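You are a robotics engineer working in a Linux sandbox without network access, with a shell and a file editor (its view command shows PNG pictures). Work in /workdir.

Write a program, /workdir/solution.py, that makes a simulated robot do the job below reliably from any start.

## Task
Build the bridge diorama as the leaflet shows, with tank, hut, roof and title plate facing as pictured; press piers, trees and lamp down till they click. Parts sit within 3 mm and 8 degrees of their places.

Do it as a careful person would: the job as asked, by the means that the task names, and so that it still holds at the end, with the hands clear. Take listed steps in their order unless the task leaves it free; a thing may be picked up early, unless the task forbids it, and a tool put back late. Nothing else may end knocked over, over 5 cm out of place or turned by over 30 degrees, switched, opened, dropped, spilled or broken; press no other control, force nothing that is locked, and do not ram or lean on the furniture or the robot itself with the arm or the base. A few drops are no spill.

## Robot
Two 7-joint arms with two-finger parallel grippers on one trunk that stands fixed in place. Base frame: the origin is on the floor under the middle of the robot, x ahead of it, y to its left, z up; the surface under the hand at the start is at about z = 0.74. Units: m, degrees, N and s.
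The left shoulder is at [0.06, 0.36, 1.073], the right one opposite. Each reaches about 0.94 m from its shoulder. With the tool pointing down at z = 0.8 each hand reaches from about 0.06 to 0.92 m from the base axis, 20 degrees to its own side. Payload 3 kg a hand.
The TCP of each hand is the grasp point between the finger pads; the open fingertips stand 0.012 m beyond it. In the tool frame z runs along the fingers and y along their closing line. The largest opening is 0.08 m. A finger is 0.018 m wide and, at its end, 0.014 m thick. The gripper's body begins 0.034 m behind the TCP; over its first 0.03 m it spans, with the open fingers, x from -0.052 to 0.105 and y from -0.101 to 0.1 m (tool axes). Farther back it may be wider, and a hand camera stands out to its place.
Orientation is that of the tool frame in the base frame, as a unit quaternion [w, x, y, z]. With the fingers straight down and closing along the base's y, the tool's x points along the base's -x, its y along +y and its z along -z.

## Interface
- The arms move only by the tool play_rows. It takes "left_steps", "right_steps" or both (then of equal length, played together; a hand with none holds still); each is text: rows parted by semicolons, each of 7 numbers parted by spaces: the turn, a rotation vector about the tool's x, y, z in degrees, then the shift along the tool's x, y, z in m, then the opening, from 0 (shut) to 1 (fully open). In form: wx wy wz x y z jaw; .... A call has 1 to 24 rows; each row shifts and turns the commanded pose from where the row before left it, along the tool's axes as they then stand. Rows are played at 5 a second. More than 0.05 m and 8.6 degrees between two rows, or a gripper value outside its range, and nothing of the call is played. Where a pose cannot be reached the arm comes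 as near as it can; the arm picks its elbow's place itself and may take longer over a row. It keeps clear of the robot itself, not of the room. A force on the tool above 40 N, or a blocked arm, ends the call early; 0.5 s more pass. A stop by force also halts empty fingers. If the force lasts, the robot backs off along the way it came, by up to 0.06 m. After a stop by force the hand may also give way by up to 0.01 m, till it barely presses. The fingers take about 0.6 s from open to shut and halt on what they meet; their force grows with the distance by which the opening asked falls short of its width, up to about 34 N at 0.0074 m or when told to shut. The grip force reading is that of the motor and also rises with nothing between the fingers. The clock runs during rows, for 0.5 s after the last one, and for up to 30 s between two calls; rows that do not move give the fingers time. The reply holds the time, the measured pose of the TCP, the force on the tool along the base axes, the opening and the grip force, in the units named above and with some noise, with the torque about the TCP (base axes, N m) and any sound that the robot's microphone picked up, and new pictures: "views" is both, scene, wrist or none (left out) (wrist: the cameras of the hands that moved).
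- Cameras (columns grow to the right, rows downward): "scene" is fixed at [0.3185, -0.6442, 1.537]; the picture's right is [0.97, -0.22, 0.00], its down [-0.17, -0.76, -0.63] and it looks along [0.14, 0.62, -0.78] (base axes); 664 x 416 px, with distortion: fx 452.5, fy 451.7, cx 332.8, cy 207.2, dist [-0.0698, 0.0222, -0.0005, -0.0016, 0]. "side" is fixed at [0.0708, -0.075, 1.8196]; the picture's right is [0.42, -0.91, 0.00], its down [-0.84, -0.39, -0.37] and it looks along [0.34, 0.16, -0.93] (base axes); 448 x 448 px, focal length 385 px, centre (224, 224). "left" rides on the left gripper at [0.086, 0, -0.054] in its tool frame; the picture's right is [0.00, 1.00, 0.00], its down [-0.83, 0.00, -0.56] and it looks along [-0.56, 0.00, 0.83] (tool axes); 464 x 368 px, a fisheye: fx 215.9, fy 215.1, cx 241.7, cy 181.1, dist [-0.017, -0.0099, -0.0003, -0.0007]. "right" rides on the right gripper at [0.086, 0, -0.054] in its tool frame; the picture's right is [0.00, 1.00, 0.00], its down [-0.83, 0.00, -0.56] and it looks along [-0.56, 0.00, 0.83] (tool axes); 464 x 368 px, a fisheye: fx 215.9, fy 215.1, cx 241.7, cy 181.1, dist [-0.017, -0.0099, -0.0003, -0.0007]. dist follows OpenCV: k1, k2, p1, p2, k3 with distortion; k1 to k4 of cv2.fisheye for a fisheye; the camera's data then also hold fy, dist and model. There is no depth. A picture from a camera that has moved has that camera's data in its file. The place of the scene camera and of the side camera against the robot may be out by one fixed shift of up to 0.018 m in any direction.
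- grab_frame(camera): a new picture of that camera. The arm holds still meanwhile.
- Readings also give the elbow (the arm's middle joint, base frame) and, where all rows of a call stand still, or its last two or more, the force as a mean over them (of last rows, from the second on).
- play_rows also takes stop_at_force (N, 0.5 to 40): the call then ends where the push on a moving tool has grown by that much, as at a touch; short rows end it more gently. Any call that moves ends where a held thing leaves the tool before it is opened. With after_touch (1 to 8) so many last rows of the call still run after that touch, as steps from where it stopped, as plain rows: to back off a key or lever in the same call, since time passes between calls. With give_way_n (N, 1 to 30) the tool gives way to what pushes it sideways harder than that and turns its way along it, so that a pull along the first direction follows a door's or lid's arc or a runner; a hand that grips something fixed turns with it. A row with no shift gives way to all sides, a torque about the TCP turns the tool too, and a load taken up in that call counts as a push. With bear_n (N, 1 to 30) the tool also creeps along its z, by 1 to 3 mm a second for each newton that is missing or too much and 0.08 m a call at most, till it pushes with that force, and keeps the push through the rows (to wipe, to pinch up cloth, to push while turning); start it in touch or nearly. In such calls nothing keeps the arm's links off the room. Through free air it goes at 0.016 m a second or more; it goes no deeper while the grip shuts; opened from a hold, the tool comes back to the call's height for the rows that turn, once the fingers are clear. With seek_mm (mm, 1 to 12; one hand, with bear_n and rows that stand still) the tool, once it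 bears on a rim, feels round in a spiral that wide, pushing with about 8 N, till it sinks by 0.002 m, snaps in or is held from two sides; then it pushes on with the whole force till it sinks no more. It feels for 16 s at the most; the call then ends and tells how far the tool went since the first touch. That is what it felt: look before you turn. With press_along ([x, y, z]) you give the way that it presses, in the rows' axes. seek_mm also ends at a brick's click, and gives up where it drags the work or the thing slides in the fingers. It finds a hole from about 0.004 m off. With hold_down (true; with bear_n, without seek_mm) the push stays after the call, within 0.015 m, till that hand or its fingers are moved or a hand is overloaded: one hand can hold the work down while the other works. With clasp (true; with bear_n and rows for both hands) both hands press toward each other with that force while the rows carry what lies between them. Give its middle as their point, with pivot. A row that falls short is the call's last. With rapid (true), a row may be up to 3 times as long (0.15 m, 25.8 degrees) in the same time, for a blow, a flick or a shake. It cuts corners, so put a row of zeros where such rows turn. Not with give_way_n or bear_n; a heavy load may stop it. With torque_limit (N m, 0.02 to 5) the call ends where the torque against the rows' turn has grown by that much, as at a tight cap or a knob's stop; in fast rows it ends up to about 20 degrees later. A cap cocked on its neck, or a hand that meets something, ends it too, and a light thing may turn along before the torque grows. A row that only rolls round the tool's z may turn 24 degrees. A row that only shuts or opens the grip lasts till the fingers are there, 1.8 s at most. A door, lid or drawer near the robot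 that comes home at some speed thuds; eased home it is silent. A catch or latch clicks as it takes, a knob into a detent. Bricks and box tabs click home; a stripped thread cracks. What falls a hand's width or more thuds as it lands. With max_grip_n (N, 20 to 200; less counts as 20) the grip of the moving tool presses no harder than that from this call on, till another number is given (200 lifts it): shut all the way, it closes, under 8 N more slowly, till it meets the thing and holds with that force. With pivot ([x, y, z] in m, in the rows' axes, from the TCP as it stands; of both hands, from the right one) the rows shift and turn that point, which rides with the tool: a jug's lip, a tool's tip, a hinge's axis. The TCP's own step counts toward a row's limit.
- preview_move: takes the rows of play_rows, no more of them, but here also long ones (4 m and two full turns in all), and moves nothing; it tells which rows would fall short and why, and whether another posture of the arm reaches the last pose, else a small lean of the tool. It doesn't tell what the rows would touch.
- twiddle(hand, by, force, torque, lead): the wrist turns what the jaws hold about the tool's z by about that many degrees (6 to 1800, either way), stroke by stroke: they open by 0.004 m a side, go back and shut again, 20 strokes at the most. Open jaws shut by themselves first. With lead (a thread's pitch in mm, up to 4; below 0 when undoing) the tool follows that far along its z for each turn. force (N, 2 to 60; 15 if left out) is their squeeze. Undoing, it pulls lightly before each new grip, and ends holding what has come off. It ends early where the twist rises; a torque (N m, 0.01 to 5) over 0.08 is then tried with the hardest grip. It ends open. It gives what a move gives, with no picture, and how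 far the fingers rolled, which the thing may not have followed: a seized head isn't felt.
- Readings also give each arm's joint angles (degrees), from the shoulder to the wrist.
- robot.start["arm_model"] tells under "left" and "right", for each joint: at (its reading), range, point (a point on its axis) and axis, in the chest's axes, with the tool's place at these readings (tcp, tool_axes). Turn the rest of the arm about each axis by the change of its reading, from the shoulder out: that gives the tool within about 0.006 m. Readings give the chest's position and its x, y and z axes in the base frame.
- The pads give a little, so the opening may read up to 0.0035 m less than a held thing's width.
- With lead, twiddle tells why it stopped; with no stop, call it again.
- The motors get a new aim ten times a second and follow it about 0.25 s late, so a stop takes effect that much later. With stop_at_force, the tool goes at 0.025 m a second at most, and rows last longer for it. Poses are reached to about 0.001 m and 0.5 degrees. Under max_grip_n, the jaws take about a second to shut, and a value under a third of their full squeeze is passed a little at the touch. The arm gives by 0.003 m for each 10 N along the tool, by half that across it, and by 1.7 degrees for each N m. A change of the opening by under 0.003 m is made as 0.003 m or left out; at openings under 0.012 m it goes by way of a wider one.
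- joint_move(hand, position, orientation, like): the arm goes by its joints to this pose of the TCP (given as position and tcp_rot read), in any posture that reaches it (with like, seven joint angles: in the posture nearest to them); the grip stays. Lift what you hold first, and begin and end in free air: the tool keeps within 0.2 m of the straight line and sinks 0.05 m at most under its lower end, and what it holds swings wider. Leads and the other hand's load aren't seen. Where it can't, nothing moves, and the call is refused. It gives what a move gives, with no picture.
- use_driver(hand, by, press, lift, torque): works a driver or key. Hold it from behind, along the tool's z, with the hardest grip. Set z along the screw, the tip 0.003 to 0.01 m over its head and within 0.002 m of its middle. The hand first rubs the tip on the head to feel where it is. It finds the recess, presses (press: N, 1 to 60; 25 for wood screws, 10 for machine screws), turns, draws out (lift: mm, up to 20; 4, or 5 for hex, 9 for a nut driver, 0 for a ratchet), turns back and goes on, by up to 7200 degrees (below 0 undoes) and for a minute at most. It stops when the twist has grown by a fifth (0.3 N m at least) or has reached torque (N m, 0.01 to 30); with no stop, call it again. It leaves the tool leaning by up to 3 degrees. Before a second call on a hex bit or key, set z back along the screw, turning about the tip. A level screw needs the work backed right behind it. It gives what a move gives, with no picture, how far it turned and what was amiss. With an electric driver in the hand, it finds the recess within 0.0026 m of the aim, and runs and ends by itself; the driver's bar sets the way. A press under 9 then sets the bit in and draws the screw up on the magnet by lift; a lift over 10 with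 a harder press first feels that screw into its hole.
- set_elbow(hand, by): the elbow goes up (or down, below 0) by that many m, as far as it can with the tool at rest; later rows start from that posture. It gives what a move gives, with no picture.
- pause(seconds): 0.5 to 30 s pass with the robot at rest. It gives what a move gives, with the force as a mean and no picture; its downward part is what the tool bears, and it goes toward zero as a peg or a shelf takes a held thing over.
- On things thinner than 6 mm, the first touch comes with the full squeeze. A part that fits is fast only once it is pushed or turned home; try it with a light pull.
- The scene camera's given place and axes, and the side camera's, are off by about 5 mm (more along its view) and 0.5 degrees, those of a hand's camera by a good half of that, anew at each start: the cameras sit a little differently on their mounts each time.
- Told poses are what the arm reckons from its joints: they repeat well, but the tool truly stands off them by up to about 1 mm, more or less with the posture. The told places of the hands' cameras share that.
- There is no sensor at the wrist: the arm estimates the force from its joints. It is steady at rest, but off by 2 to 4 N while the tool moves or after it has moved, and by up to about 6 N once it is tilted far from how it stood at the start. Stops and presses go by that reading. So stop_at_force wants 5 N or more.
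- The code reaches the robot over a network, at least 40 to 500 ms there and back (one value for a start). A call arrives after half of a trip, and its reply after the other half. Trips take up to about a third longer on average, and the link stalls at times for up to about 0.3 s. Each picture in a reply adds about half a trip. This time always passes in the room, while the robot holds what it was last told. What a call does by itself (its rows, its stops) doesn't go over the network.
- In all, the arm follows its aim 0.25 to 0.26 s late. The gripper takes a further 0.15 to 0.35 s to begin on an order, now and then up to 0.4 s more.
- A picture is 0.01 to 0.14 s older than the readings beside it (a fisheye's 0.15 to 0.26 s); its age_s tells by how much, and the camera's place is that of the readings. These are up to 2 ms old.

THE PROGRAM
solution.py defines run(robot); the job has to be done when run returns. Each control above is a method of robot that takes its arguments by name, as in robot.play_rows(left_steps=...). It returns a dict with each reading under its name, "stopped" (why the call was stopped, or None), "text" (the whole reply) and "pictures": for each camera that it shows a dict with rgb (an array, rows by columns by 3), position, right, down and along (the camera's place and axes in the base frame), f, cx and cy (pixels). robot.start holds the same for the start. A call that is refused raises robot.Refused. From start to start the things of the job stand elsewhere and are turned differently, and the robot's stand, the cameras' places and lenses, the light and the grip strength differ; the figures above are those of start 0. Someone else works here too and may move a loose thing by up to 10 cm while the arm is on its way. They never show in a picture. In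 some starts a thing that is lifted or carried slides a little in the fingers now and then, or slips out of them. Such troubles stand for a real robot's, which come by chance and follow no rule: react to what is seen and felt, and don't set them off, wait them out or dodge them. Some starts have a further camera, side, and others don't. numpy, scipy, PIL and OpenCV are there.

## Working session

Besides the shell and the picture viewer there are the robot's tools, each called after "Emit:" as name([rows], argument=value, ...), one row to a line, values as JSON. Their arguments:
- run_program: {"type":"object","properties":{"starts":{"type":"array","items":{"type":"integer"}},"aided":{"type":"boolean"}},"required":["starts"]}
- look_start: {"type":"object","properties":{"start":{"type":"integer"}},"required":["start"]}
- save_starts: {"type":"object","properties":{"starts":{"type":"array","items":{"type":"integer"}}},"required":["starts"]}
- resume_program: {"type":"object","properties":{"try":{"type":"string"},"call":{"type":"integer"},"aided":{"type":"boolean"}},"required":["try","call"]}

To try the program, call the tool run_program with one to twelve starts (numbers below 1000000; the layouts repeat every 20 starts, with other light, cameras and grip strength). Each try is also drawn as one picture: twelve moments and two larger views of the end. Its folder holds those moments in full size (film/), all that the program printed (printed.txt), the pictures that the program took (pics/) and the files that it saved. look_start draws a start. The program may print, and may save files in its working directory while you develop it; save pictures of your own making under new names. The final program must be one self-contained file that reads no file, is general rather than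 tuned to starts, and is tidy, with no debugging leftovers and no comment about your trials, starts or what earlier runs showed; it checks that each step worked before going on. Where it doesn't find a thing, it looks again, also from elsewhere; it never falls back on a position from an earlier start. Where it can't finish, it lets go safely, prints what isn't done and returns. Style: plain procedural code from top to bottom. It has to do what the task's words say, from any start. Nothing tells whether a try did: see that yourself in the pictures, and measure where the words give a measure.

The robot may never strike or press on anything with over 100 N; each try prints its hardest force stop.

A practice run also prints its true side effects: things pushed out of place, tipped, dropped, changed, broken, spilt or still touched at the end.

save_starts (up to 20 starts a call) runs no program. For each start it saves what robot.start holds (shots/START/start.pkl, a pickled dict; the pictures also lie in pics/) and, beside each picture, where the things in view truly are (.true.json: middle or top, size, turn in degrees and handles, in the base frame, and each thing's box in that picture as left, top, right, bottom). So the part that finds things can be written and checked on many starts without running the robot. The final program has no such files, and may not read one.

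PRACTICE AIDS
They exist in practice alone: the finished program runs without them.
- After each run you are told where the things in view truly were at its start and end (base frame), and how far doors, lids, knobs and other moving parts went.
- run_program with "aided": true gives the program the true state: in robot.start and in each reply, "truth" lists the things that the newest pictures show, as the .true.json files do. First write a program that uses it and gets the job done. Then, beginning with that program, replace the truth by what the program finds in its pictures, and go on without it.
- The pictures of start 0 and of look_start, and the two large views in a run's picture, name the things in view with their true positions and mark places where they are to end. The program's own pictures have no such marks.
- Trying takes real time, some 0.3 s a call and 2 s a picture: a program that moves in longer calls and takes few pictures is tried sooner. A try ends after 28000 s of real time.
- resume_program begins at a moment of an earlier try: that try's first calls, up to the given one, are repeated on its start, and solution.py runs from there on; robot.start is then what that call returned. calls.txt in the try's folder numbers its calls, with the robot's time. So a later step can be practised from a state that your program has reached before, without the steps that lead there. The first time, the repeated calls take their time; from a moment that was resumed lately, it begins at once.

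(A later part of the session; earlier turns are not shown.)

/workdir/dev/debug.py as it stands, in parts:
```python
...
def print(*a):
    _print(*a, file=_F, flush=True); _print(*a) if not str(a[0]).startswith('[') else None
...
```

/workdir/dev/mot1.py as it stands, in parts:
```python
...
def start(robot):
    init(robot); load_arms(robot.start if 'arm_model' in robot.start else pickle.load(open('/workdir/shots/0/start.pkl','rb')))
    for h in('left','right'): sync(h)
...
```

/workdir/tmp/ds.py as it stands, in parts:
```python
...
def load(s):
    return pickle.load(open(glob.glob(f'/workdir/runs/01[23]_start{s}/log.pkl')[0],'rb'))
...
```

View /workdir/tmp/a.png

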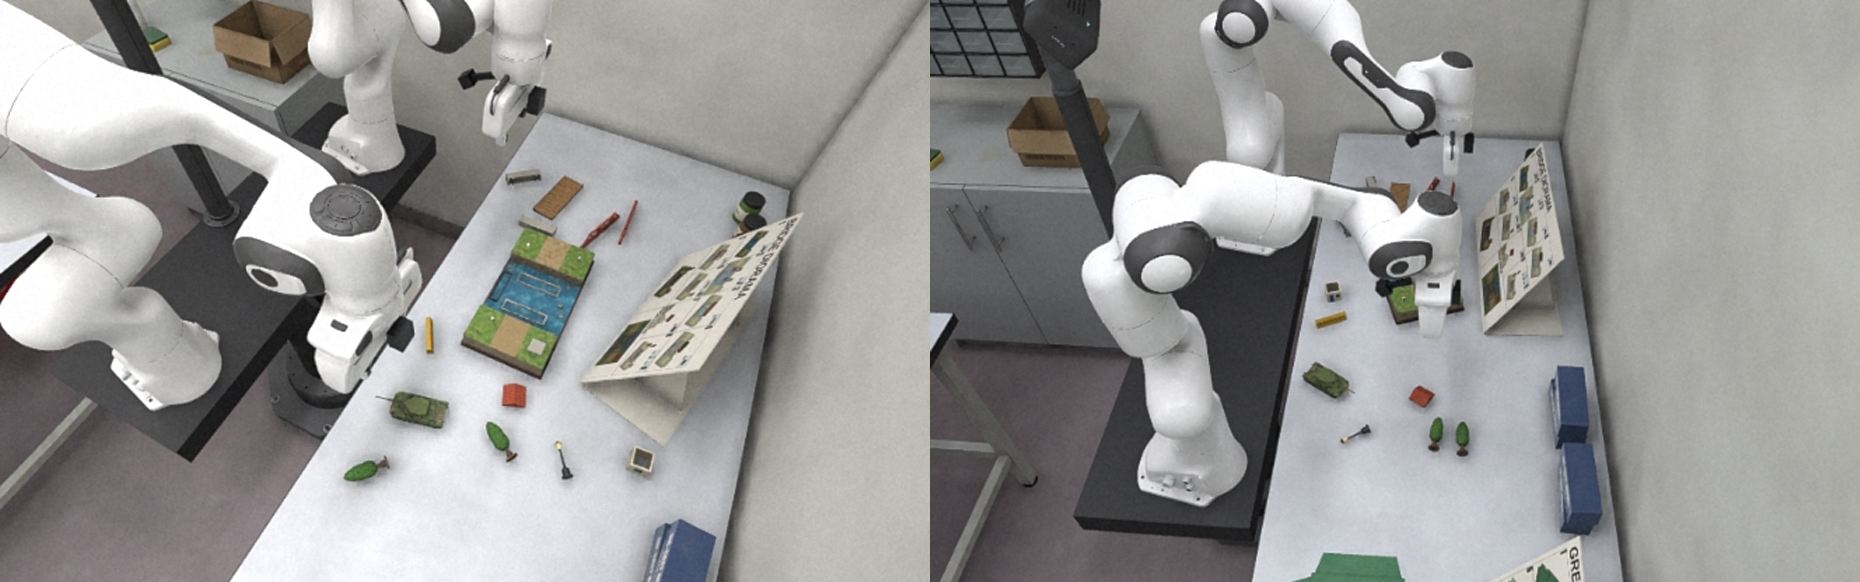

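```bash
cd /workdir && export OMP_NUM_THREADS=1 OPENBLAS_NUM_THREADS=1 && python3 tmp/t22.py 5:hut 11:pier 2>&1 | cut -c1-200 | awk 'NR<70'; python3 - <<'EOF'
import pickle,numpy as np
np.set_printoptions(precision=3,suppress=True,linewidth=200)
d=pickle.load(open('/workdir/shots/0/start.pkl','rb'))
m=d['arm_model']['left']; print(m['range']); print(np.array(m['point'])); print(m['at'])
EOF
```

```text
5:hut [ 0.91 -0.14  0.76] goal [ 0.67 -0.02  0.78] picks 0 finals 31
  pick g38 v0 z[ 0.67  0.05 -0.74] x[0.74 0.06 0.67] room -26.5 -26.5 | r 0.5 0.2 0.2 arm 28
  pick g39 v0 z[ 0.67  0.05 -0.74] x[-0.74 -0.06 -0.67] room -26.5 -26.5 | r 0.6 0.2 0.2 arm 28
  pick g69 v0 z[ 0.55  0.38 -0.74] x[-0.61 -0.42 -0.67] room -5.6 -5.6 | r 0.8 0.3 0.3 arm 25
11:pier [0.25 0.4  0.75] goal [0.46 0.19 0.75] picks 0 finals 36
  pick g10 v0 z[ 0.44  0.24 -0.87] x[0.76 0.42 0.5 ] room 18.5 18.5 | r 1.0 1.0 0.9 arm -103
  pick g11 v0 z[ 0.44  0.24 -0.87] x[-0.76 -0.42 -0.5 ] room 18.5 18.5 | r 1.0 1.0 0.9 arm -103
  pick g12 v0 z[ 0.44  0.24 -0.87] x[0.76 0.42 0.5 ] room 18.5 18.5 | r 1.0 1.0 0.9 arm -54
  pick g13 v0 z[ 0.44  0.24 -0.87] x[-0.76 -0.42 -0.5 ] room 18.5 18.5 | r 1.0 1.0 0.9 arm -54
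  pick g14 v0 z[-0.  0. -1.] x[-0.48  0.88  0.  ] room 16.3 16.3 | l 3.3 inf inf arm 1
  pick g15 v0 z[-0.  0. -1.] x[ 0.48 -0.88 -0.  ] room 15.2 15.2 | l 3.3 inf inf arm 1 | r 0.7 0.6 0.6 arm -47
  pick g18 v0 z[-0.18  0.33 -0.93] x[-0.45  0.81  0.37] room 10.5 10.5 | r 2.0 1.6 2.0 arm -23
  pick g19 v0 z[-0.18  0.33 -0.93] x[ 0.45 -0.81 -0.37] room 5.9 5.9 | l 3.0 inf inf arm 15 | r 0.6 0.5 0.5 arm -15
  pick g22 v0 z[-0.32  0.59 -0.74] x[-0.36  0.65  0.67] room 4.7 4.7 | l 1.3 1.0 inf arm 26 | r 0.8 0.8 0.7 arm -3
  pick g24 v0 z[-0.  0. -1.] x[-0.48  0.88  0.  ] room 18.5 18.5 | l 3.5 inf inf arm -13
  pick g25 v0 z[-0.  0. -1.] x[ 0.48 -0.88 -0.  ] room 18.5 18.5 | l 3.5 inf inf arm -13
  pick g29 v0 z[-0.18  0.33 -0.93] x[ 0.45 -0.81 -0.37] room 13.9 13.9 | l 2.8 inf 4.7 arm -5 | r 0.6 0.5 0.6 arm -38
  pick g32 v0 z[-0.32  0.59 -0.74] x[-0.36  0.65  0.67] room 14.3 14.3 | l 1.9 inf inf arm 3 | r 0.8 0.8 0.8 arm -27
  pick g34 v0 z[-0.  0. -1.] x[-0.48  0.88  0.  ] room 18.5 18.5 | l 3.0 inf inf arm 19
  pick g35 v0 z[-0.  0. -1.] x[ 0.48 -0.88 -0.  ] room 17.6 17.6 | l 3.0 inf inf arm 19 | r 0.6 0.5 0.5 arm -21
  pick g38 v0 z[-0.18  0.33 -0.93] x[-0.45  0.81  0.37] room 5.1 5.1 | r 1.4 1.1 1.4 arm 0
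  pick g39 v0 z[-0.18  0.33 -0.93] x[ 0.45 -0.81 -0.37] room 5.1 5.1 | r 0.5 0.5 0.5 arm 7
  pick g42 v0 z[-0.32  0.59 -0.74] x[-0.36  0.65  0.67] room -7.7 -7.7 | l 0.9 0.6 1.4 arm 29 | r 0.8 0.8 0.8 arm 21
[[-164.0, 164.0], [-99.0, 99.0], [-164.0, 164.0], [6.0, 174.0], [-164.0, 164.0], [-33.0, 179.0], [-209.0, 119.0]]
[[0.06  0.36  0.   ]
 [0.06  0.36  0.   ]
 [0.029 0.36  0.315]
 [0.111 0.355 0.323]
 [0.481 0.333 0.192]
 [0.481 0.333 0.192]
 [0.569 0.328 0.085]]
[0.18, -5.59, 3.4, 127.12, 0.42, 58.42, 3.33]
```

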